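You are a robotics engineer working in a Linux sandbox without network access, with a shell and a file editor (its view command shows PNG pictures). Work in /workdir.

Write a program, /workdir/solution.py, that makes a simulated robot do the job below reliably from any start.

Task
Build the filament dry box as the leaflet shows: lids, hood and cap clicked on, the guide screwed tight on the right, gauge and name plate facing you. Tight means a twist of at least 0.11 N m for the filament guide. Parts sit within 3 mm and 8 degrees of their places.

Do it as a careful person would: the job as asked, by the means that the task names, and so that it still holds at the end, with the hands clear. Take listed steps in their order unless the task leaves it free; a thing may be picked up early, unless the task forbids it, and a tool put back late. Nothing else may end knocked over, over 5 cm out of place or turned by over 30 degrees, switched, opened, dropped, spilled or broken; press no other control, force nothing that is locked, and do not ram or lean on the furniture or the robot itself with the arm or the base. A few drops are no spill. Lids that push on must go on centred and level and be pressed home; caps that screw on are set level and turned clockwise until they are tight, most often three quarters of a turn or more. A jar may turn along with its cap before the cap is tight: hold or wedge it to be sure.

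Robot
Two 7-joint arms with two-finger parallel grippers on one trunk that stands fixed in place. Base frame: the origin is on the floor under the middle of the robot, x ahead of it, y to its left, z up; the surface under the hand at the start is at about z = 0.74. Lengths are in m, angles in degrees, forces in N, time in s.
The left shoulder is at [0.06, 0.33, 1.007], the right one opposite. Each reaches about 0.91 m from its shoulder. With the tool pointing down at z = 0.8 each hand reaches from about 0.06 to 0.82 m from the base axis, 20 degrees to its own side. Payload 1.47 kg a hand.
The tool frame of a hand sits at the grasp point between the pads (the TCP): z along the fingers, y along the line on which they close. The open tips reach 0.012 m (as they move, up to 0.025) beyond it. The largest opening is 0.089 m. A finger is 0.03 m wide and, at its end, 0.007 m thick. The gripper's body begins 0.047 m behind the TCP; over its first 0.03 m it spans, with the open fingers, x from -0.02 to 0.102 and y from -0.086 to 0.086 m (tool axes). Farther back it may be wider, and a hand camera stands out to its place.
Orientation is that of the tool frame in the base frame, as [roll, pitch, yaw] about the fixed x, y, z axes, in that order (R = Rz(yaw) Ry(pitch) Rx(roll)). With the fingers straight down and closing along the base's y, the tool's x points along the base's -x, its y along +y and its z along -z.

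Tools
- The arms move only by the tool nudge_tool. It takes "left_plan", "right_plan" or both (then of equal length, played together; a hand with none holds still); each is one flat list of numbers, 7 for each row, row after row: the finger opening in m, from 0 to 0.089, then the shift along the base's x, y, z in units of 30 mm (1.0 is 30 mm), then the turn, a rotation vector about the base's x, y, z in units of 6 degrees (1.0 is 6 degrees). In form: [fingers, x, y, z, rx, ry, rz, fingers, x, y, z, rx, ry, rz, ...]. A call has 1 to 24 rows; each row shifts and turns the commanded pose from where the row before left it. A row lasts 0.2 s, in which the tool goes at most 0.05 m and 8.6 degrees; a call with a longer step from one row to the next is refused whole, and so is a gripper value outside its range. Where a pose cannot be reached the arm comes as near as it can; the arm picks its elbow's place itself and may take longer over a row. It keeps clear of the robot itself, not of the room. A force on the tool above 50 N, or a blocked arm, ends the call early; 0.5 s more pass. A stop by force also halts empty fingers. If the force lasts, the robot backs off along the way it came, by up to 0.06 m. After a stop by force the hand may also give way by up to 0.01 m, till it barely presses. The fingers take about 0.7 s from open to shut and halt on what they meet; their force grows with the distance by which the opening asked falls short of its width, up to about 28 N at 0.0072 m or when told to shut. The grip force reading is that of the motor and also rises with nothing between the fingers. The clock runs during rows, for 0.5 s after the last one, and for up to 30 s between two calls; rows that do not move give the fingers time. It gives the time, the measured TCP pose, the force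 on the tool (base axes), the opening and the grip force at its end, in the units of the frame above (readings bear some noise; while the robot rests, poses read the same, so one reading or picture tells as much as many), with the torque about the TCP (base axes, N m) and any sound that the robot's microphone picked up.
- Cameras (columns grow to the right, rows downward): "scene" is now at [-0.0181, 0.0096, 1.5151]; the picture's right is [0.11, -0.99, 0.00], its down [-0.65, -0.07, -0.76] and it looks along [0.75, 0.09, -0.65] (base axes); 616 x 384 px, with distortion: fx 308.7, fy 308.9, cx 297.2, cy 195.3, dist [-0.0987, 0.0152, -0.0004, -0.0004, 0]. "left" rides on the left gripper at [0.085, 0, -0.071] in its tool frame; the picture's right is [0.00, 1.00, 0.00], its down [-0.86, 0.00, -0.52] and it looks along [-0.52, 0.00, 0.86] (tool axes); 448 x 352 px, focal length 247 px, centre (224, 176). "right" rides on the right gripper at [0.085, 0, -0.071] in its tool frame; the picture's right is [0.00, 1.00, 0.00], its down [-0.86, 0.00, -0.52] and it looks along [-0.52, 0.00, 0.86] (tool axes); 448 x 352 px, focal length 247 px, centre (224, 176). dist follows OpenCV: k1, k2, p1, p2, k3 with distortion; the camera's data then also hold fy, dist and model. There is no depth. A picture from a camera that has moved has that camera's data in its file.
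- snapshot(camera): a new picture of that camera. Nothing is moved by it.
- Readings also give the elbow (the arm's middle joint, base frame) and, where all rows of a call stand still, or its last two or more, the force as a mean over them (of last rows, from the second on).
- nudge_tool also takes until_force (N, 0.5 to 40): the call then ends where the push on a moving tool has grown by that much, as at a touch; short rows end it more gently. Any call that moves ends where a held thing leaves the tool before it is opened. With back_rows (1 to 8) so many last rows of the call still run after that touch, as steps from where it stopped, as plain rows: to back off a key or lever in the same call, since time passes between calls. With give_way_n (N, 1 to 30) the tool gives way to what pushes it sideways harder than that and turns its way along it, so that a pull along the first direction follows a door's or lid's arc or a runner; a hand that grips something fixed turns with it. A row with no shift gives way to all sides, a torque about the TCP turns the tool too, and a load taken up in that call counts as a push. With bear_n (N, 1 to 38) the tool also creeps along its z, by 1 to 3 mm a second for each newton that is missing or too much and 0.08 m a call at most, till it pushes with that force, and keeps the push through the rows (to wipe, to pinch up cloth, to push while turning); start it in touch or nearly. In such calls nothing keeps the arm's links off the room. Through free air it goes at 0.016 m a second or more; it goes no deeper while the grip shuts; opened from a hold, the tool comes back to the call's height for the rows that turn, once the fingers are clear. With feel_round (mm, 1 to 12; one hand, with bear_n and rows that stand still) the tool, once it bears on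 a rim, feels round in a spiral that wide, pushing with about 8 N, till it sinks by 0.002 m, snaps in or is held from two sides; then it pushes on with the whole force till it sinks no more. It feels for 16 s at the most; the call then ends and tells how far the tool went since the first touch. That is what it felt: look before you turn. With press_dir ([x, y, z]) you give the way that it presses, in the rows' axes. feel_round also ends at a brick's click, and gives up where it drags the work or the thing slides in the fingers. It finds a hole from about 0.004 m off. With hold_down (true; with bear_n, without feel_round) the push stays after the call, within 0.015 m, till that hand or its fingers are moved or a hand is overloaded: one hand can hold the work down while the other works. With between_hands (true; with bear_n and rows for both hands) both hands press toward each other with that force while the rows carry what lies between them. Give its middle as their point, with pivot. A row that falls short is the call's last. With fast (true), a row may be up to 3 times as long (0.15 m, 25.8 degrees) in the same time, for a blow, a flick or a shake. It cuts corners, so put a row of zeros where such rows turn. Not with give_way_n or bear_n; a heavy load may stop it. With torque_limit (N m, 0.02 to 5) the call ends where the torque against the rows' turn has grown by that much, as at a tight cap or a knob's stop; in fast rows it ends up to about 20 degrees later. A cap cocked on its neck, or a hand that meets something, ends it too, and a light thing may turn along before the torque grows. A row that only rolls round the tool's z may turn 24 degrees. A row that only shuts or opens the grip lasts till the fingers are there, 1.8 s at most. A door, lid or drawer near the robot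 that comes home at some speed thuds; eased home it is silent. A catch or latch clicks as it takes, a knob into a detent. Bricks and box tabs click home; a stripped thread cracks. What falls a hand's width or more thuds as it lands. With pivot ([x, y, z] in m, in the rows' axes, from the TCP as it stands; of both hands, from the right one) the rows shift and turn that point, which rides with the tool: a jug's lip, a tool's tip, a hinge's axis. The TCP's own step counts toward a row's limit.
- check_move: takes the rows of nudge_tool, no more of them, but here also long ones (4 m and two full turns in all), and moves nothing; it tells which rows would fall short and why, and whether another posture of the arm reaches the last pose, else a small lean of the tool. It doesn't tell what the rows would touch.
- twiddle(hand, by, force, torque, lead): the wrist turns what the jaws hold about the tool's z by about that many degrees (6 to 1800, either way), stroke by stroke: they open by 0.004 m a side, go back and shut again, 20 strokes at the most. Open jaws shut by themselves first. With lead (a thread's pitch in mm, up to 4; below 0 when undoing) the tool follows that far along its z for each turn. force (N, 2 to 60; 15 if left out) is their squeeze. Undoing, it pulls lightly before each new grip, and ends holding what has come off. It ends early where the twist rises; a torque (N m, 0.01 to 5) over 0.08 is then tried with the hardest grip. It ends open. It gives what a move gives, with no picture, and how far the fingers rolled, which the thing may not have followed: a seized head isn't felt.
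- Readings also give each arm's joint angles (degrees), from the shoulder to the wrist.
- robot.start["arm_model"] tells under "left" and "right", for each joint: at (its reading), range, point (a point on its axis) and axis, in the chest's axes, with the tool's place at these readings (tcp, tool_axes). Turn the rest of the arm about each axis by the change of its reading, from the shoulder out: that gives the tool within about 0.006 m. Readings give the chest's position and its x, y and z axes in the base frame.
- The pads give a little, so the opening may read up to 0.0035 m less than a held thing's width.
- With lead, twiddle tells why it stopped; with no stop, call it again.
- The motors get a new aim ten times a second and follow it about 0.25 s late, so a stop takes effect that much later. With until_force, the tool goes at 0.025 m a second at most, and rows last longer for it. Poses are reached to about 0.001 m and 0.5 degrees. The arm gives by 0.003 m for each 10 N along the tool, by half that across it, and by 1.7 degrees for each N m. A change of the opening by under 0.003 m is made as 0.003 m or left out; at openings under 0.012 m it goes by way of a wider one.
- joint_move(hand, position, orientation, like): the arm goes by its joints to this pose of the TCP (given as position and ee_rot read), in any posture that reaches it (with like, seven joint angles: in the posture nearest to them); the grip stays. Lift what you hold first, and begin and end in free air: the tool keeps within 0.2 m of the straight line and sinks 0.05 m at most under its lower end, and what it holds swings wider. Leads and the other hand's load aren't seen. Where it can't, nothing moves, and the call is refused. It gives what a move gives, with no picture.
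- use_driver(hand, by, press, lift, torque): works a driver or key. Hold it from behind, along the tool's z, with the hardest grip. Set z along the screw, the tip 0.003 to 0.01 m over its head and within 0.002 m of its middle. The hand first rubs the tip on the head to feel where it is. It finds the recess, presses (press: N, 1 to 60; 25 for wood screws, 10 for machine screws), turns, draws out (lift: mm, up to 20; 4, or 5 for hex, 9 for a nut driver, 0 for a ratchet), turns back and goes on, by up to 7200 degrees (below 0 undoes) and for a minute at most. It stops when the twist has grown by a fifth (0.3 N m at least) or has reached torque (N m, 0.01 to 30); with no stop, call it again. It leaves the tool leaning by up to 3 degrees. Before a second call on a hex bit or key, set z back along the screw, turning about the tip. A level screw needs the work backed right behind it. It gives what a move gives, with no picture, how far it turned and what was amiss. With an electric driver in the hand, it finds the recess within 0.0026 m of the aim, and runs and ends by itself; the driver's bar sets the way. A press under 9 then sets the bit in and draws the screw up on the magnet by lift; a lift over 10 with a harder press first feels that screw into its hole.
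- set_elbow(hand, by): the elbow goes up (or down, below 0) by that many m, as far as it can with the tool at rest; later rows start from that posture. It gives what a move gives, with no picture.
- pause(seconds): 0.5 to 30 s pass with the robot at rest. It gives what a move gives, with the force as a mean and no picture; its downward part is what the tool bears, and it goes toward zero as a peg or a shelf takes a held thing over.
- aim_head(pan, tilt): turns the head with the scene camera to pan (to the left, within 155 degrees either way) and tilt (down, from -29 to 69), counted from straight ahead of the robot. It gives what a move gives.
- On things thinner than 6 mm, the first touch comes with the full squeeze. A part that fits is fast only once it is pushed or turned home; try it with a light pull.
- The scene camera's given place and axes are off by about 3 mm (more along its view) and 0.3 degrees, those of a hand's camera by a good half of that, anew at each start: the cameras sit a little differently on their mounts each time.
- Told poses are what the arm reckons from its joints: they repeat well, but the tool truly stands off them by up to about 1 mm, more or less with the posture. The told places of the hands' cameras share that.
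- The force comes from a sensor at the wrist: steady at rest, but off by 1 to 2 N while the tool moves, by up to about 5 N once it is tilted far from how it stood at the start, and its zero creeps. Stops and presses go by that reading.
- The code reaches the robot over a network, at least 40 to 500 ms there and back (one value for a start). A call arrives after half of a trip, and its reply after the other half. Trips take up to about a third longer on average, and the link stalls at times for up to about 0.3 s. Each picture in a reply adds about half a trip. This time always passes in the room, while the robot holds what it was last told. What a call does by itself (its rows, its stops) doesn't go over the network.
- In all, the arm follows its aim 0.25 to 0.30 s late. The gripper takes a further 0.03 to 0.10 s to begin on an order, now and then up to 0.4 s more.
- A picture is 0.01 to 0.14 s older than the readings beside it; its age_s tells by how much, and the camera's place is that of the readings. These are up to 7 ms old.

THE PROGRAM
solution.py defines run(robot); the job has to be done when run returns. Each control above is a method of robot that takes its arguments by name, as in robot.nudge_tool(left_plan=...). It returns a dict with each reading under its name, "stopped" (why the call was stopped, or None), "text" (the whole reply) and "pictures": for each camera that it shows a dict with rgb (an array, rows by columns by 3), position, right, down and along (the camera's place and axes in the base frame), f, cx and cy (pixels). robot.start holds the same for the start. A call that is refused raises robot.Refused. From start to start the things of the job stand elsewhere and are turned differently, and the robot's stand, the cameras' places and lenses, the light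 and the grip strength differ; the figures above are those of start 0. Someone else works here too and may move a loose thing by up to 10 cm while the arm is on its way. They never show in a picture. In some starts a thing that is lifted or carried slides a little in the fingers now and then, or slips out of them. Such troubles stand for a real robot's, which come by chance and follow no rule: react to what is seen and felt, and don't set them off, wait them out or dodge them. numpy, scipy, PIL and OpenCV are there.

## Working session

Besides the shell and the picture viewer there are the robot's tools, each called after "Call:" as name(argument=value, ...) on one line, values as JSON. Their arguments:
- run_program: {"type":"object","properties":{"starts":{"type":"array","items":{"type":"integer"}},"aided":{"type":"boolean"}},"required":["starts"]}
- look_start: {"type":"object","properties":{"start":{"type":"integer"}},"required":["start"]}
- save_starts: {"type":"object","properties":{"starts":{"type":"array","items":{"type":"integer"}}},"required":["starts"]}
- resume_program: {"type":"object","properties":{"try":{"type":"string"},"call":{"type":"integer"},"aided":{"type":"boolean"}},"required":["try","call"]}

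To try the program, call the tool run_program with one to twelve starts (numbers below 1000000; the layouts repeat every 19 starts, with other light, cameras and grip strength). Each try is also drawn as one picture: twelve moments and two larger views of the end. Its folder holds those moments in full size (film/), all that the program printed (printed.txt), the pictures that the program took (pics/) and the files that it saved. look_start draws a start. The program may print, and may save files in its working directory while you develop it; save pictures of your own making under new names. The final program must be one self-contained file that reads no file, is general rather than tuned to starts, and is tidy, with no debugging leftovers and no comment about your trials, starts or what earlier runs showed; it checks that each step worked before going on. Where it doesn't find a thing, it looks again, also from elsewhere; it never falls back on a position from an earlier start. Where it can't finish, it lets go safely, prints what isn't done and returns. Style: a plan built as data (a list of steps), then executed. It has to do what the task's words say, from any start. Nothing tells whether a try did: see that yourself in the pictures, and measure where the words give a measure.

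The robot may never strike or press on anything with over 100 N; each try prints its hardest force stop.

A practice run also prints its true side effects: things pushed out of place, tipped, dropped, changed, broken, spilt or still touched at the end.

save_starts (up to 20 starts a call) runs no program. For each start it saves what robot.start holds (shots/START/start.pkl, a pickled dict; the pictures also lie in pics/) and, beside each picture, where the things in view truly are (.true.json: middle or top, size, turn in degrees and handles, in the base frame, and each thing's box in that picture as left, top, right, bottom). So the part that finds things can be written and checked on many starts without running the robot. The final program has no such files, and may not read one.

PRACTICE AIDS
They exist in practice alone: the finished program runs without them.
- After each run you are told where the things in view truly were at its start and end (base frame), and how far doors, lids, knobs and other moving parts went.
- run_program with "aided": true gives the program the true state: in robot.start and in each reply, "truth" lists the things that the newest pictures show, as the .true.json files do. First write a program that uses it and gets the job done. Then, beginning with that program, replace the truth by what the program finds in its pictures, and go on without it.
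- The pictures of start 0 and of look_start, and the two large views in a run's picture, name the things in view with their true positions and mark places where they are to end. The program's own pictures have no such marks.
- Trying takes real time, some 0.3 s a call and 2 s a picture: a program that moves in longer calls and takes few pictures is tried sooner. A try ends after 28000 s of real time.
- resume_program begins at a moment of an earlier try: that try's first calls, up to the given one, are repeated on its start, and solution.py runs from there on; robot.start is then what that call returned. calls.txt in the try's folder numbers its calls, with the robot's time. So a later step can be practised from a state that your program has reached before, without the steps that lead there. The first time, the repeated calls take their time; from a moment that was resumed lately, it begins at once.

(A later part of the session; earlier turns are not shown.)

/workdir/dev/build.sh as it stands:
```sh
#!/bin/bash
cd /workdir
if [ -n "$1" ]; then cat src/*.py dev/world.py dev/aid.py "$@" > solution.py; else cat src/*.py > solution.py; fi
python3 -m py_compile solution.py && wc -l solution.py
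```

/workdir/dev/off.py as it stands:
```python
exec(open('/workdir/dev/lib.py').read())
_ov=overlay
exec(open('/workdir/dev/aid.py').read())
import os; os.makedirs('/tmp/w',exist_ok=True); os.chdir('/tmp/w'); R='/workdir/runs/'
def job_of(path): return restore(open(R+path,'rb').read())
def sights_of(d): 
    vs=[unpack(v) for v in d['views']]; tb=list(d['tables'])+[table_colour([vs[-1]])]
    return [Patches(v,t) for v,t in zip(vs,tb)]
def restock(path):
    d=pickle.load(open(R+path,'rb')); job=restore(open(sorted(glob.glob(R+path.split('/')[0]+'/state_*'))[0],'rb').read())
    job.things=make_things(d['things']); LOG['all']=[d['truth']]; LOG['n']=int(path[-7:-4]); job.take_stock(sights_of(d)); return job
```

```bash
cd /workdir; dev/build.sh; cp solution.py dev/clean_v5.py; awk 'length>125{print FILENAME": "FNR}' solution.py; python3 -m pyflakes solution.py 2>/dev/null | head; diff dev/clean_v4.py solution.py | grep '^>' | cut -c3-; cat /tmp/sm.py | head -30
```

```text
2189 solution.py
Grasp = collections.namedtuple("Grasp", "T width cost give", defaults=[0.0])
def spans(shape):
    """Frames whose y runs between two opposite faces of a small part, each with the half sizes of what lies between."""
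    core = min(shape.solids, key=lambda solid: solid.half[0])
    if not core.is_round:
        return [(core.T @ R, np.abs(R[:3, :3].T) @ core.half) for R in (frame(), CROSSWISE, turn(X, 90))]
    end, length = 0.7 * core.half[0], np.abs(core.T[:3, 2]) @ (shape.high - shape.low)
    diameters = [(solid.T @ turn(Z, a), solid.half * [0, 1, 1]) for solid in shape.solids for a in range(0, 180, 15)]
    return diameters + [(frame(shape.middle, core.T[:3, :3]) @ turn(X, 90), np.array([end, length / 2, end]))]


def odd_pinches(shape, T):
    """Grasps from all upper sides anywhere on a small part that lies at T, be it with just a corner of the pads.

    Some come askew at its middle; the part then gives as it turns square to the fingers.
    """
    for at, half in spans(shape):
        y, width = (T @ at)[:3, 1], 2 * half[1]
        level = frame(R=np.c_[unit(np.cross(y, Z)), y, unit(Z - y[2] * y)])
        ticks = [(-reach, 0, reach) if reach > 0.0015 else (0,) for reach in half * [1, 0, 1] - 0.002]
        for point in apply(at, list(itertools.product(*ticks))) if abs(y[2]) < 0.6 else ():
            lever = np.linalg.norm(point - shape.middle)
            ways = [(0, 0), (-12, 0), (12, 0)] + [(0, skew) for skew in (-32, -16, 16, 32) if lever < 0.004]
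            for side, lean, (aside, skew), deep in itertools.product((0, 180), range(-45, 61, 15), ways, (7, 3)):
                tool = frame(apply(T, point)) @ turn(Z, skew) @ level @ tool_axes(side, lean)
                pad = inverse(T) @ tool @ mm(aside, 0, deep)
                wide = 2 * np.abs((shape.corners - point) @ pad[:3, 1]).max() if skew else width
                if wide < OPEN - 0.01:
                    cost = 4 / deep + abs(aside) / 30 + abs(skew) / 20 + 40 * lever
                    yield Grasp(pad @ shift(z=-finger_tip(width)), wide, cost, wide - width)


    def trimmed(self):
        """The same map without the spare room round the clutter."""
        ground = copy.copy(self)
        ground.top = ndimage.grey_erosion(self.top, 3)
        return ground

Transfer = collections.namedtuple("Transfer", "pick place goal manner", defaults=["carry"])
HANDY_X = 0.58
                return Transfer(self.access(a, (kind.shape, start), bodies, PICK_MARGINS), place, T, "slide")
        return None

    def fish(self, kind, start, spots, bodies):
        """A transfer to the handiest of the spots by any grasp that there is room for, however slight."""
        body, plain = (kind.shape, start), Kind(kind.name, kind.shape)
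        grasps = [g for g in odd_pinches(*body) if not hand_hits(start @ g.T, g.width + 0.005, bodies + [body])]
        picks = self.usable(self.holds(plain, [start], grasps)[0], body, bodies, PICK_MARGINS, 30)
        stops = zip(spots, self.holds(plain, spots, [hold.grasp for hold in picks])) if spots else ()
        options = [(pair_cost(pair) + 2 * distance(start, T) + 6 * abs(T[0, 3] - HANDY_X), T, holds)
                   for T, holds in stops for pair in pairs(picks, holds)[:1]]
        for _, T, holds in sorted(options, key=lambda option: option[0])[:20]:
            transfer = self.transfer(kind, start, T, picks, holds, bodies, 3)
            if transfer:
                return transfer._replace(manner="fish")
    def holds(self, grasp):
        return -0.005 - grasp.give < self.gap - grasp.width < 0.003 and self.reading("finger_force") > 8

    def shut_on(self, grasp):
        """Squeezes with the full force. True if a thing of the grasp's width is then held."""
        self.fingers(grasp.width - grasp.give - 0.012)
        return self.holds(grasp)
    def tighten(self, centre, angle, grasp, zero):
        if not self.shut_on(grasp):
        self.fingers(grasp.width + 0.02)
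    def loosen(self, centre, angle, grasp):
        self.shut_on(grasp)
        self.fingers(grasp.width + 0.02)
    def overhead(self, hand, tool, q, gap, *held):
            found = self.planner.track(hand, q, path, self.bodies(*held))
            if found is not None and not any(hand_hits(T, gap, self.bodies(*held)) for T in path):
    def rise(self, arm, *held):
        high, _ = self.overhead(arm.hand, arm.pose, arm.q, arm.gap, *held)
        """The next transfer: straight to the goal, by way of another place, a slide, or turning the part over.

        A part that has fallen where no usual grasp fits is first fished out, to be laid down just as it lies.
        """
        if not transfer and thing.upset:
            rest = shift(*-thing.centre[:2], TABLE - apply(thing.T, kind.shape.corners)[:, 2].min()) @ thing.T
            free = list(self.spots(thing, [rest], 0.05, 0.65))
            bodies = [(shape.trimmed() if shape is self.ground else shape, T) for shape, T in bodies]
            transfer = self.planner.fish(kind, thing.T, sum(free[1:45:3], []), bodies)
        if not arm.shut_on(hold.grasp):
    def carry(self, thing, arm, hold, grip):
        """Carries a gripped thing to above a hold. If the wrist cannot follow, a small one goes over by the joints."""
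        width = hold.grasp.width
        path = self.planner.carry(arm.hand, arm.q, arm.pose, hold.tool, thing.kind, grip, width, self.bodies(thing))
        if path is None and thing.kind.large:
            raise Trouble(f"no free way for the {thing.kind.name}")
        if path is None:
            high, q = self.overhead(arm.hand, hold.tool, hold.q, width, thing)
            arm.follow([shift(z=0.02) @ arm.pose], 0.01, rest=0)
            self.rise(arm, thing)
            arm.jump(high, q)
            path = [between(hold.tool, high, 0.3), shift(z=0.035) @ hold.tool]
        arm.follow(path, 0.025, rest=3)

        self.carry(thing, arm, transfer.place.hold, grip)
            if not arm.holds(grasp):
            if arm.holds(transfer.pick.hold.grasp):
        if transfer.manner == "slide":
        thing.sure = transfer.manner != "fish" and angle_between(up, thing.T[2, :3]) < 30
        thing.T = thing.kind.levelled(thing.T)
                with contextlib.suppress(NoWay):
                    self.read_face(thing)
        hold, grasp = access.hold, access.hold.grasp
        arm.opening = grasp.width + 0.02
            turned, twist = arm.tighten(thing.centre, stroke, grasp, zero)
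            arm.loosen(thing.centre, stroke, grasp)
exec(open('/workdir/dev/off.py').read())
job=job_of('038_start122/state_232.pkl')
for f in('038_start122/250_locate_foot.pkl','038_start122/234_locate_lid.pkl','038_start124/379_locate_hood.pkl'):
    d=pickle.load(open(R+f,'rb')); job.things=make_things(d['things']); LOG['last']=d['truth']
    job.locate(job.things[d['i']],types.SimpleNamespace(table=d['table']),unpack(d['view']),0.005)
job=restock('038_start122/survey_280.pkl')
print([(t.kind.name,t.seat is not None,t.sure) for t in job.things])
job=job_of('038_start129/state_600.pkl'); g=[t for t in job.things if t.kind is GUIDE][0]
print((inverse(job.foot.T)@g.T)[:3,3]*1000,g.T[:3,3]*1000); job.made_fast(g); print((inverse(job.foot.T)@g.T)[:3,3]*1000,g.T[:3,3]*1000)
```

Call:
run_program(starts=[193,194,195,196,197,198,199,200,201,202])

```text
start 193: the program ran to its end; ended at 3309 s after 1490 calls; force stops 0; side effects: none; picture: runs/058_start193/film.png
truly, at the start (base frame, m): spool roller middle [0.619, 0.083, 0.763], turned -96.0 degrees; spool roller middle [0.612, 0.013, 0.763], turned -96.0 degrees; silica gel pot middle [0.693, 0.389, 0.76], turned 37.0 degrees; silica gel pot middle [0.571, 0.263, 0.76], turned 90.0 degrees; silica gel pot middle [0.914, 0.306, 0.76], turned -177.0 degrees; humidity gauge middle [0.726, -0.101, 0.756], turned -1.0 degrees; name plate middle [0.549, -0.077, 0.752], turned -45.0 degrees; sample spool middle [0.741, 0.252, 0.806], turned -111.0 degrees; gel pot lid middle [0.6, 0.196, 0.745], turned 40.0 degrees; gel pot lid middle [0.655, 0.287, 0.745], turned 107.0 degrees; gel pot lid middle [0.601, 0.353, 0.745], turned -141.0 degrees; clear hood middle [0.762, -0.288, 0.789],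 turned -21.0 degrees; filament guide middle [0.603, -0.152, 0.755], turned -41.0 degrees; dust cap middle [0.559, -0.221, 0.748], turned 19.0 degrees; roller holder middle [0.615, 0.049, 0.751], turned -96.0 degrees
truly, at the end (base frame, m): spool roller middle [0.758, 0.085, 0.767], turned -90.0 degrees; spool roller middle [0.759, 0.016, 0.767], turned -90.0 degrees; silica gel pot middle [0.737, 0.127, 0.77], turned 53.0 degrees; silica gel pot middle [0.781, -0.027, 0.77], turned 60.0 degrees; humidity gauge middle [0.733, -0.025, 0.766], turned -90.0 degrees; name plate middle [0.694, 0.051, 0.762], turned -90.0 degrees; sample spool middle [0.758, 0.05, 0.827], turned 90.0 degrees; gel pot lid middle [0.781, 0.127, 0.79], turned 40.0 degrees; gel pot lid middle [0.781, -0.027, 0.79], turned 47.0 degrees; gel pot lid middle [0.737, 0.127, 0.79], turned 149.0 degrees; clear hood middle [0.759, 0.05, 0.836], turned -90.0 degrees; filament guide middle [0.759, -0.022, 0.917], turned -26.0 degrees; dust cap middle [0.759, -0.022, 0.932], turned 34.0 degrees
the lid clicked
the lid clicked
the left arm was stopped in row 11 (left hand): the held thing left the tool; the commanded pose is now the measured one; looking again
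the lid does not go into its place; looking again
the lid does not go into its place; looking again
the left arm was stopped in row 22 (left hand): the held thing left the tool; the commanded pose is now the measured one; looking again
the lid does not go into its place; looking again
the lid does not go into its place; looking again
the lid clicked
the right arm was stopped in row 23 (right hand): the held thing left the tool; the commanded pose is now the measured one; looking again
no free way up for the left hand; looking again
the right arm was stopped in row 5 (right hand): the held thing left the tool; the commanded pose is now the measured one; looking again
the hood clicked
the guide is tight at 0.29 N m
the cap clicked

start 194: the program ran to its end; ended at 1058 s after 651 calls; force stops 0; side effects: none; picture: runs/058_start194/film.png
truly, at the start (base frame, m): spool roller middle [0.578, 0.064, 0.763], turned -85.0 degrees; spool roller middle [0.584, -0.006, 0.763], turned -85.0 degrees; silica gel pot middle [0.538, 0.418, 0.76], turned -99.0 degrees; silica gel pot middle [0.619, 0.221, 0.76], turned 151.0 degrees; silica gel pot middle [0.67, 0.41, 0.76], turned -34.0 degrees; humidity gauge middle [0.556, -0.156, 0.756], turned 151.0 degrees; name plate middle [0.623, -0.271, 0.752], turned -41.0 degrees; sample spool middle [0.851, 0.268, 0.806], turned -109.0 degrees; gel pot lid middle [0.76, 0.199, 0.745], turned -100.0 degrees; gel pot lid middle [0.671, 0.279, 0.745], turned 127.0 degrees; gel pot lid middle [0.739, 0.288, 0.745], turned 52.0 degrees; clear hood middle [0.781, -0.295, 0.789], turned -110.0 degrees; filament guide middle [0.587, -0.34, 0.755], turned 93.0 degrees; dust cap middle [0.6, -0.206, 0.748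], turned -142.0 degrees; roller holder middle [0.581, 0.029, 0.751], turned -85.0 degrees
truly, at the end (base frame, m): silica gel pot middle [0.738, 0.126, 0.77], turned -129.0 degrees; silica gel pot middle [0.781, -0.028, 0.77], turned -95.0 degrees; humidity gauge middle [0.733, -0.025, 0.766], turned -90.0 degrees; name plate middle [0.694, 0.05, 0.762], turned -90.0 degrees; sample spool middle [0.759, 0.049, 0.827], turned -90.0 degrees; gel pot lid middle [0.782, 0.126, 0.79], turned -100.0 degrees; gel pot lid middle [0.738, 0.126, 0.79], turned 111.0 degrees; gel pot lid middle [0.781, -0.028, 0.79], turned 23.0 degrees; clear hood middle [0.759, 0.049, 0.836], turned -90.0 degrees; filament guide middle [0.759, -0.023, 0.917], turned 153.0 degrees; dust cap middle [0.759, -0.023, 0.932], turned -128.0 degrees
the lid clicked
the lid clicked
the lid clicked
the hood clicked
the guide is tight at 0.37 N m
the cap clicked

start 195: the program ran to its end; ended at 1279 s after 713 calls; force stops 0; side effects: none; picture: runs/058_start195/film.png
truly, at the start (base frame, m): spool roller middle [0.521, 0.168, 0.763], turned -108.0 degrees; spool roller middle [0.499, 0.101, 0.763], turned -108.0 degrees; silica gel pot middle [0.444, -0.058, 0.76], turned 143.0 degrees; silica gel pot middle [0.528, 0.411, 0.76], turned -72.0 degrees; silica gel pot middle [0.429, 0.324, 0.76], turned -158.0 degrees; humidity gauge middle [0.519, -0.044, 0.756], turned -174.0 degrees; name plate middle [0.581, -0.044, 0.752], turned 29.0 degrees; sample spool middle [0.798, 0.209, 0.806], turned -123.0 degrees; gel pot lid middle [0.58, 0.287, 0.745], turned -78.0 degrees; gel pot lid middle [0.493, 0.312, 0.745], turned 70.0 degrees; gel pot lid middle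 [0.496, 0.491, 0.745], turned -166.0 degrees; clear hood middle [0.638, -0.167, 0.789], turned -175.0 degrees; filament guide middle [0.47, -0.227, 0.755], turned -47.0 degrees; dust cap middle [0.707, -0.303, 0.748], turned -19.0 degrees; roller holder middle [0.51, 0.135, 0.751], turned -108.0 degrees; dry box foot middle [0.65, 0.1, 0.756], turned -90.0 degrees
truly, at the end (base frame, m): spool roller middle [0.658, 0.064, 0.767], turned -91.0 degrees; silica gel pot middle [0.679, 0.021, 0.77], turned 158.0 degrees; silica gel pot middle [0.638, 0.176, 0.77], turned -173.0 degrees; humidity gauge middle [0.632, 0.024, 0.766], turned -91.0 degrees; name plate middle [0.592, 0.1, 0.762], turned -91.0 degrees; sample spool middle [0.658, 0.099, 0.827], turned -91.0 degrees; gel pot lid middle [0.681, 0.176, 0.79], turned -78.0 degrees; gel pot lid middle [0.679, 0.021, 0.79], turned 40.0 degrees; gel pot lid middle [0.638, 0.176, 0.79], turned 163.0 degrees; clear hood middle [0.658, 0.099, 0.836], turned -91.0 degrees; filament guide middle [0.657, 0.027, 0.917], turned -18.0 degrees; dust cap middle [0.657, 0.027, 0.932], turned 10.0 degrees
the lid is not where it was; looking again
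the lid clicked
the lid clicked
the lid clicked
the hood clicked
the guide is tight at 0.40 N m
the cap clicked

start 196: the program ran to its end; ended at 1322 s after 704 calls; force stops 0; side effects: none; picture: runs/058_start196/film.png
truly, at the start (base frame, m): spool roller middle [0.489, 0.006, 0.763], turned -96.0 degrees; spool roller middle [0.481, -0.063, 0.763], turned -96.0 degrees; silica gel pot middle [0.552, 0.265, 0.76], turned -161.0 degrees; silica gel pot middle [0.831, 0.059, 0.76], turned 22.0 degrees; silica gel pot middle [0.574, 0.11, 0.76], turned -20.0 degrees; humidity gauge middle [0.464, -0.172, 0.756], turned -168.0 degrees; name plate middle [0.51, -0.135, 0.752], turned 171.0 degrees; sample spool middle [0.662, 0.2, 0.806], turned -87.0 degrees; gel pot lid middle [0.517, 0.091, 0.745], turned 104.0 degrees; gel pot lid middle [0.579, 0.198, 0.745], turned -173.0 degrees; gel pot lid middle [0.486, 0.296, 0.745], turned -152.0 degrees; clear hood middle [0.729, -0.308, 0.789], turned 159.0 degrees; filament guide middle [0.537, -0.191, 0.755], turned 107.0 degrees; dust cap middle [0.535, -0.274, 0.748], turned 13.0 degrees; roller holder middle [0.485, -0.028, 0.751], turned -96.0 degrees; dry box foot middle [0.65, -0.05, 0.756], turned -90.0 degrees
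truly, at the end (base frame, m): silica gel pot middle [0.638, 0.026, 0.77], turned 154.0 degrees; silica gel pot middle [0.68, -0.129, 0.77], turned 6.0 degrees; humidity gauge middle [0.632, -0.125, 0.766], turned -91.0 degrees; name plate middle [0.593, -0.051, 0.762], turned -91.0 degrees; sample spool middle [0.659, -0.051, 0.827], turned -91.0 degrees; gel pot lid middle [0.682, 0.026, 0.79], turned 89.0 degrees; gel pot lid middle [0.68, -0.129, 0.79], turned 127.0 degrees; gel pot lid middle [0.638, 0.026, 0.79], turned 177.0 degrees; clear hood middle [0.659, -0.051, 0.836], turned -91.0 degrees; filament guide middle [0.658, -0.123, 0.917], turned 121.0 degrees; dust cap middle [0.658, -0.123, 0.932], turned 26.0 degrees
the right arm was stopped in row 6 (right hand): the held thing left the tool; the commanded pose is now the measured one; looking again
the lid clicked
the lid clicked
the lid clicked
the hood clicked
the guide is tight at 0.39 N m
the cap clicked

start 197: the program ran to its end; ended at 1221 s after 666 calls; force stops 0; side effects: none; picture: runs/058_start197/film.png
truly, at the start (base frame, m): spool roller middle [0.484, 0.143, 0.763], turned -91.0 degrees; spool roller middle [0.482, 0.073, 0.763], turned -91.0 degrees; silica gel pot middle [0.776, 0.271, 0.76], turned -129.0 degrees; silica gel pot middle [0.509, 0.223, 0.76], turned 172.0 degrees; silica gel pot middle [0.441, 0.284, 0.76], turned -94.0 degrees; humidity gauge middle [0.554, 0.06, 0.756], turned -104.0 degrees; name plate middle [0.572, -0.11, 0.752], turned 125.0 degrees; sample spool middle [0.695, 0.346, 0.806], turned -109.0 degrees; gel pot lid middle [0.613, 0.31, 0.745], turned -98.0 degrees; gel pot lid middle [0.601, 0.377, 0.745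], turned -140.0 degrees; gel pot lid middle [0.593, 0.492, 0.745], turned -4.0 degrees; clear hood middle [0.706, -0.146, 0.789], turned -94.0 degrees; filament guide middle [0.571, -0.046, 0.755], turned 104.0 degrees; dust cap middle [0.518, -0.127, 0.748], turned -39.0 degrees; roller holder middle [0.483, 0.109, 0.751], turned -91.0 degrees; dry box foot middle [0.65, 0.1, 0.756], turned -90.0 degrees
truly, at the end (base frame, m): spool roller middle [0.659, 0.065, 0.767], turned -90.0 degrees; silica gel pot middle [0.681, 0.022, 0.77], turned 125.0 degrees; silica gel pot middle [0.637, 0.176, 0.77], turned -109.0 degrees; humidity gauge middle [0.634, 0.024, 0.766], turned -90.0 degrees; name plate middle [0.593, 0.099, 0.762], turned -90.0 degrees; sample spool middle [0.658, 0.099, 0.827], turned -90.0 degrees; gel pot lid middle [0.681, 0.176, 0.79], turned -113.0 degrees; gel pot lid middle [0.681, 0.022, 0.79], turned 161.0 degrees; gel pot lid middle [0.637, 0.176, 0.79], turned -34.0 degrees; clear hood middle [0.659, 0.099, 0.836], turned -90.0 degrees; filament guide middle [0.659, 0.027, 0.917], turned 104.0 degrees; dust cap middle [0.659, 0.027, 0.932], turned -24.0 degrees
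the lid clicked
the lid clicked
the lid clicked
the hood clicked
the guide is tight at 0.31 N m
the cap clicked

start 198: the program ran to its end; ended at 1222 s after 689 calls; force stops 0; side effects: none; picture: runs/058_start198/film.png
truly, at the start (base frame, m): spool roller middle [0.487, 0.139, 0.763], turned -83.0 degrees; spool roller middle [0.495, 0.07, 0.763], turned -83.0 degrees; silica gel pot middle [0.609, 0.344, 0.76], turned 105.0 degrees; silica gel pot middle [0.501, 0.409, 0.76], turned -175.0 degrees; humidity gauge middle [0.443, -0.008, 0.756], turned 153.0 degrees; name plate middle [0.471, -0.06, 0.752], turned 138.0 degrees; sample spool middle [0.685, 0.348, 0.806], turned -89.0 degrees; gel pot lid middle [0.5, 0.278, 0.745], turned -33.0 degrees; gel pot lid middle [0.556, 0.363, 0.745], turned -169.0 degrees; gel pot lid middle [0.6, 0.484, 0.745], turned 34.0 degrees; clear hood middle [0.71, -0.179, 0.789], turned 180.0 degrees; filament guide middle [0.493, -0.119, 0.755], turned -67.0 degrees; dust cap middle [0.519, -0.206, 0.748], turned -107.0 degrees; roller holder middle [0.491, 0.105, 0.751], turned -83.0 degrees; dry box foot middle [0.65, 0.1, 0.756], turned -90.0 degrees
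truly, at the end (base frame, m): spool roller middle [0.659, 0.134, 0.767], turned -91.0 degrees; spool roller middle [0.658, 0.065, 0.767], turned -91.0 degrees; silica gel pot middle [0.68, 0.022, 0.77], turned 140.0 degrees; silica gel pot middle [0.638, 0.177, 0.77], turned 106.0 degrees; humidity gauge middle [0.633, 0.025, 0.766], turned -91.0 degrees; name plate middle [0.593, 0.1, 0.762], turned -91.0 degrees; sample spool middle [0.658, 0.1, 0.827], turned -91.0 degrees; gel pot lid middle [0.682, 0.176, 0.79], turned -49.0 degrees; gel pot lid middle [0.68, 0.022, 0.79], turned 161.0 degrees; gel pot lid middle [0.638, 0.177, 0.79], turned -27.0 degrees; clear hood middle [0.659, 0.1, 0.836], turned -91.0 degrees; filament guide middle [0.658, 0.028, 0.917], turned -53.0 degrees; dust cap middle [0.658, 0.028, 0.932], turned -92.0 degrees
the lid clicked
the lid clicked
the lid clicked
the hood clicked
the guide is tight at 0.44 N m
the cap clicked

start 199: the program ran to its end; ended at 1683 s after 848 calls; force stops 0; side effects: none; picture: runs/058_start199/film.png
truly, at the start (base frame, m): spool roller middle [0.486, 0.006, 0.763], turned -87.0 degrees; spool roller middle [0.49, -0.064, 0.763], turned -87.0 degrees; silica gel pot middle [0.6, -0.127, 0.76], turned 174.0 degrees; silica gel pot middle [0.537, 0.157, 0.76], turned -5.0 degrees; humidity gauge middle [0.497, -0.126, 0.756], turned 38.0 degrees; name plate middle [0.558, -0.196, 0.752], turned -10.0 degrees; sample spool middle [0.657, 0.248, 0.806], turned -89.0 degrees; gel pot lid middle [0.471, 0.175, 0.745], turned -141.0 degrees; gel pot lid middle [0.547, 0.308, 0.745], turned 88.0 degrees; gel pot lid middle [0.598, 0.469, 0.745], turned -71.0 degrees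; clear hood middle [0.73, -0.185, 0.789], turned 92.0 degrees; filament guide middle [0.559, -0.277, 0.755], turned -101.0 degrees; dust cap middle [0.66, -0.346, 0.748], turned -36.0 degrees; roller holder middle [0.488, -0.029, 0.751], turned -87.0 degrees; spool holder middle [0.657, 0.248, 0.753], turned -89.0 degrees; dry box foot middle [0.65, 0.05, 0.756], turned -90.0 degrees
truly, at the end (base frame, m): spool roller middle [0.659, 0.015, 0.767], turned -90.0 degrees; silica gel pot middle [0.681, -0.027, 0.77], turned 178.0 degrees; silica gel pot middle [0.638, 0.127, 0.77], turned 82.0 degrees; humidity gauge middle [0.633, -0.025, 0.766], turned -91.0 degrees; name plate middle [0.594, 0.05, 0.762], turned -90.0 degrees; sample spool middle [0.66, 0.049, 0.827], turned -90.0 degrees; gel pot lid middle [0.682, 0.126, 0.79], turned -158.0 degrees; gel pot lid middle [0.681, -0.027, 0.79], turned 57.0 degrees; gel pot lid middle [0.638, 0.127, 0.79], turned -132.0 degrees; clear hood middle [0.659, 0.05, 0.836], turned -90.0 degrees; filament guide middle [0.659, -0.022, 0.917], turned -86.0 degrees; dust cap middle [0.659, -0.022, 0.932], turned -5.0 degrees
the lid clicked
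the lid clicked
the lid clicked
the right arm was stopped in row 17 (right hand): the held thing left the tool; the commanded pose is now the measured one; looking again
the right arm was stopped in row 10 (right hand): the held thing left the tool; the commanded pose is now the measured one; looking again
the hood clicked
the guide is tight at 0.35 N m
the cap clicked

start 200: the program ran to its end; ended at 1301 s after 735 calls; force stops 0; side effects: none; picture: runs/058_start200/film.png
truly, at the start (base frame, m): spool roller middle [0.557, 0.01, 0.763], turned -84.0 degrees; spool roller middle [0.565, -0.06, 0.763], turned -84.0 degrees; silica gel pot middle [0.626, 0.396, 0.76], turned 157.0 degrees; silica gel pot middle [0.521, 0.2, 0.76], turned 170.0 degrees; silica gel pot middle [0.755, 0.176, 0.76], turned -165.0 degrees; humidity gauge middle [0.601, -0.175, 0.756], turned -96.0 degrees; name plate middle [0.523, -0.204, 0.752], turned -16.0 degrees; sample spool middle [0.839, 0.154, 0.806], turned -103.0 degrees; gel pot lid middle [0.53, 0.141, 0.745], turned -122.0 degrees; gel pot lid middle [0.722, 0.278, 0.745], turned -122.0 degrees; gel pot lid middle [0.56, 0.353, 0.745], turned -86.0 degrees; clear hood middle [0.771, -0.325, 0.789], turned 140.0 degrees; filament guide middle [0.594, -0.282, 0.755], turned -1.0 degrees; dust cap middle [0.572, -0.391, 0.748], turned 100.0 degrees; roller holder middle [0.561, -0.024, 0.751], turned -84.0 degrees; dry box foot middle [0.7, 0.0, 0.756], turned -90.0 degrees
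truly, at the end (base frame, m): spool roller middle [0.711, 0.033, 0.767], turned -90.0 degrees; spool roller middle [0.711, -0.036, 0.767], turned -90.0 degrees; silica gel pot middle [0.688, 0.076, 0.77], turned 128.0 degrees; silica gel pot middle [0.731, -0.079, 0.77], turned 139.0 degrees; silica gel pot middle [0.732, 0.076, 0.77], turned -165.0 degrees; humidity gauge middle [0.684, -0.077, 0.766], turned -90.0 degrees; name plate middle [0.644, -0.001, 0.762], turned -90.0 degrees; sample spool middle [0.712, -0.002, 0.827], turned -90.0 degrees; gel pot lid middle [0.731, -0.079, 0.79], turned -153.0 degrees; gel pot lid middle [0.732, 0.076, 0.79], turned -138.0 degrees; gel pot lid middle [0.688, 0.076, 0.79], turned -101.0 degrees; clear hood middle [0.71, -0.002, 0.836], turned -90.0 degrees; filament guide middle [0.71, -0.074, 0.917], turned 15.0 degrees; dust cap middle [0.71, -0.074, 0.932], turned 115.0 degrees
the pot is not where it was; looking again
the lid clicked
the lid clicked
the lid clicked
the hood clicked
the guide is tight at 0.33 N m
the cap clicked

start 201: the program ran to its end; ended at 1306 s after 681 calls; force stops 0; side effects: none; picture: runs/058_start201/film.png
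truly, at the start (base frame, m): spool roller middle [0.547, 0.027, 0.763], turned -100.0 degrees; spool roller middle [0.535, -0.042, 0.763], turned -100.0 degrees; silica gel pot middle [0.586, 0.25, 0.76], turned 18.0 degrees; silica gel pot middle [0.552, 0.193, 0.76], turned -69.0 degrees; silica gel pot middle [0.665, 0.259, 0.76], turned -65.0 degrees; humidity gauge middle [0.57, -0.182, 0.756], turned 30.0 degrees; name plate middle [0.528, -0.232, 0.752], turned 162.0 degrees; sample spool middle [0.77, 0.253, 0.806], turned -98.0 degrees; gel pot lid middle [0.636, 0.158, 0.745], turned -88.0 degrees; gel pot lid middle [0.505, 0.128, 0.745], turned -55.0 degrees; gel pot lid middle [0.532, 0.333, 0.745], turned 48.0 degrees; clear hood middle [0.765, -0.328, 0.789], turned 56.0 degrees; filament guide middle [0.551, -0.284, 0.755], turned 41.0 degrees; dust cap middle [0.504, -0.428, 0.748], turned 111.0 degrees; roller holder middle [0.541, -0.007, 0.751], turned -100.0 degrees; dry box foot middle [0.7, 0.0, 0.756], turned -90.0 degrees
truly, at the end (base frame, m): spool roller middle [0.71, 0.034, 0.767], turned -90.0 degrees; spool roller middle [0.71, -0.035, 0.767], turned -90.0 degrees; silica gel pot middle [0.688, 0.077, 0.77], turned 19.0 degrees; silica gel pot middle [0.732, -0.078, 0.77], turned -100.0 degrees; humidity gauge middle [0.684, -0.075, 0.766], turned -90.0 degrees; name plate middle [0.644, 0.0, 0.762], turned -90.0 degrees; sample spool middle [0.71, -0.001, 0.827], turned -90.0 degrees; gel pot lid middle [0.732, 0.077, 0.79], turned -87.0 degrees; gel pot lid middle [0.732, -0.078, 0.79], turned -85.0 degrees; gel pot lid middle [0.688, 0.077, 0.79], turned 33.0 degrees; clear hood middle [0.71, 0.0, 0.836], turned -90.0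 degrees; filament guide middle [0.71, -0.072, 0.917], turned 57.0 degrees; dust cap middle [0.71, -0.072, 0.932], turned 66.0 degrees
the lid clicked
the lid clicked
the lid clicked
the hood clicked
the guide is tight at 0.40 N m
the cap clicked

start 202: the program ran to its end; ended at 1868 s after 994 calls; force stops 0; side effects: none; picture: runs/058_start202/film.png
truly, at the start (base frame, m): spool roller middle [0.53, -0.013, 0.763], turned -92.0 degrees; spool roller middle [0.527, -0.083, 0.763], turned -92.0 degrees; silica gel pot middle [0.808, 0.049, 0.76], turned -114.0 degrees; silica gel pot middle [0.796, 0.207, 0.76], turned 97.0 degrees; silica gel pot middle [0.599, 0.247, 0.76], turned 123.0 degrees; humidity gauge middle [0.513, -0.197, 0.756], turned 137.0 degrees; name plate middle [0.546, -0.149, 0.752], turned 166.0 degrees; sample spool middle [0.673, 0.138, 0.806], turned -128.0 degrees; gel pot lid middle [0.548, 0.112, 0.745], turned 148.0 degrees; gel pot lid middle [0.542, 0.223, 0.745], turned -86.0 degrees; gel pot lid middle [0.501, 0.301, 0.745], turned 160.0 degrees; clear hood middle [0.731, -0.271, 0.789], turned -2.0 degrees; filament guide middle [0.585, -0.381, 0.755], turned -44.0 degrees; dust cap middle [0.606, -0.441, 0.748], turned 34.0 degrees; spool holder middle [0.673, 0.138, 0.753], turned -128.0 degrees; roller holder middle [0.528, -0.047, 0.751], turned -92.0 degrees
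truly, at the end (base frame, m): spool roller middle [0.708, -0.018, 0.767], turned -92.0 degrees; spool roller middle [0.705, -0.087, 0.767], turned -92.0 degrees; silica gel pot middle [0.726, -0.13, 0.77], turned 94.0 degrees; silica gel pot middle [0.687, 0.026, 0.77], turned 106.0 degrees; humidity gauge middle [0.677, -0.127, 0.766], turned -92.0 degrees; name plate middle [0.641, -0.05, 0.762], turned -92.0 degrees; sample spool middle [0.707, -0.053, 0.827], turned -92.0 degrees; gel pot lid middle [0.731, 0.024, 0.79], turned 130.0 degrees; gel pot lid middle [0.726, -0.13, 0.79], turned -162.0 degrees; gel pot lid middle [0.687, 0.026, 0.79], turned 119.0 degrees; clear hood middle [0.706, -0.053, 0.836], turned -92.0 degrees; filament guide middle [0.703, -0.124, 0.917], turned -31.0 degrees; dust cap middle [0.703, -0.124, 0.932], turned 63.0 degrees
the lid clicked
the lid clicked
the lid clicked
the gauge does not go into its place; looking again
the gauge does not go into its place; looking again
the gauge does not go into its place; looking again
the hood clicked
the guide is tight at 0.25 N m
the cap clicked
```

```bash
cd /workdir; cmp solution.py dev/clean_v5.py && echo same; python3 - <<'E'
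import cv2,glob,numpy as np
ims=[]
for s in range(193,203):
    im=cv2.imread(f'/workdir/runs/058_start{s}/film.png')[600:1000,0:640]
    f=sorted(glob.glob(f'/workdir/runs/058_start{s}/film/*'))[-1]; im=cv2.imread(f)
    c=cv2.resize(im[70:290,200:480],None,fx=1.35,fy=1.35,interpolation=cv2.INTER_CUBIC)
    c=(255*(c/255.)**0.7).astype(np.uint8); cv2.putText(c,str(s),(5,20),0,0.7,(0,255,255),2); ims.append(c)
ims+=[0*ims[0]]*2
cv2.imwrite('/tmp/s.png',np.vstack([np.hstack(ims[i:i+4]) for i in (0,4,8)]))
E
cat dev/cp.py | head -20
```

```text
same
import glob,cv2,numpy as np,sys,json
def picmap(r):
    r='/workdir/runs/'+r+'/'
    calls=[l.split() for l in open(r+'calls.txt')]; sn=[int(c[0]) for c in calls if c[3]=='snapshot']
    pics=[p for p in sorted(glob.glob(r+'pics/*.png'),key=lambda p:int(p.split('/')[-1].split('_')[0])) if '/000_' not in p]
    return dict(zip(sn,pics)),calls
def sheet(r,ns,cols=4,s=0.8,g=0.7,out='/tmp/s.png'):
    m,_=picmap(r); ims=[]
    for n in ns:
        im=cv2.imread(m[n]); im=cv2.resize((255*(im/255.)**g).astype(np.uint8),(int(448*s),int(352*s)),interpolation=cv2.INTER_AREA); cv2.putText(im,f'{n} '+m[n].split('_')[-1][0],(4,18),0,0.6,(0,255,255),2); ims.append(im)
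    ims+=[0*ims[0]]*(-len(ims)%cols)
    cv2.imwrite(out,np.vstack([np.hstack(ims[i:i+cols]) for i in range(0,len(ims),cols)]))
```

View /tmp/s.png

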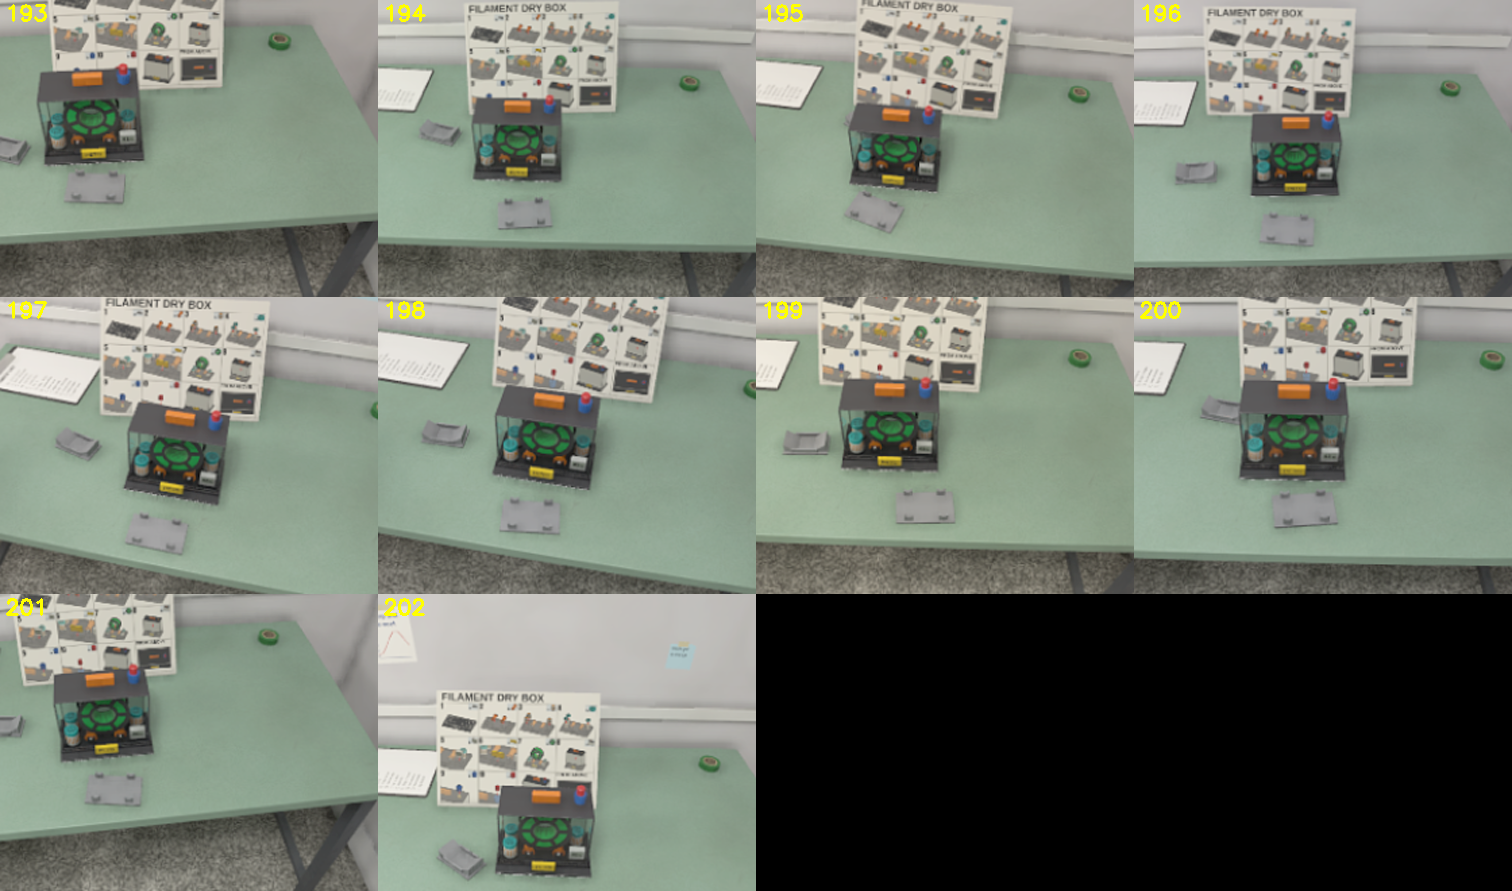

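```bash
cd /workdir && cmp solution.py dev/clean_v5.py && echo identical && python3 -c "import ast;ast.parse(open('solution.py').read());print('parses')" && wc -l solution.py && grep -nE "open\(|truth|pickle|imwrite|\.save\(|np\.load" solution.py || echo "no file access / truth use"
```

```text
identical
parses
2189 solution.py
946:            for point in apart(points[self.ground.is_open(points)]):
961:        votes = (agree / (could + 2)).reshape(len(rays), -1) * self.ground.is_open(rays)
990:            rough = sorted((f for f in rough if self.ground.is_open(apply(f.T, kind.shape.middle))), key=lambda f: -f.score)
1053:    def is_open(self, points):
1791:        return self.ground.is_open(np.vstack([points, round_about])).all() and not crowded(points, room, self.bodies(thing))
```

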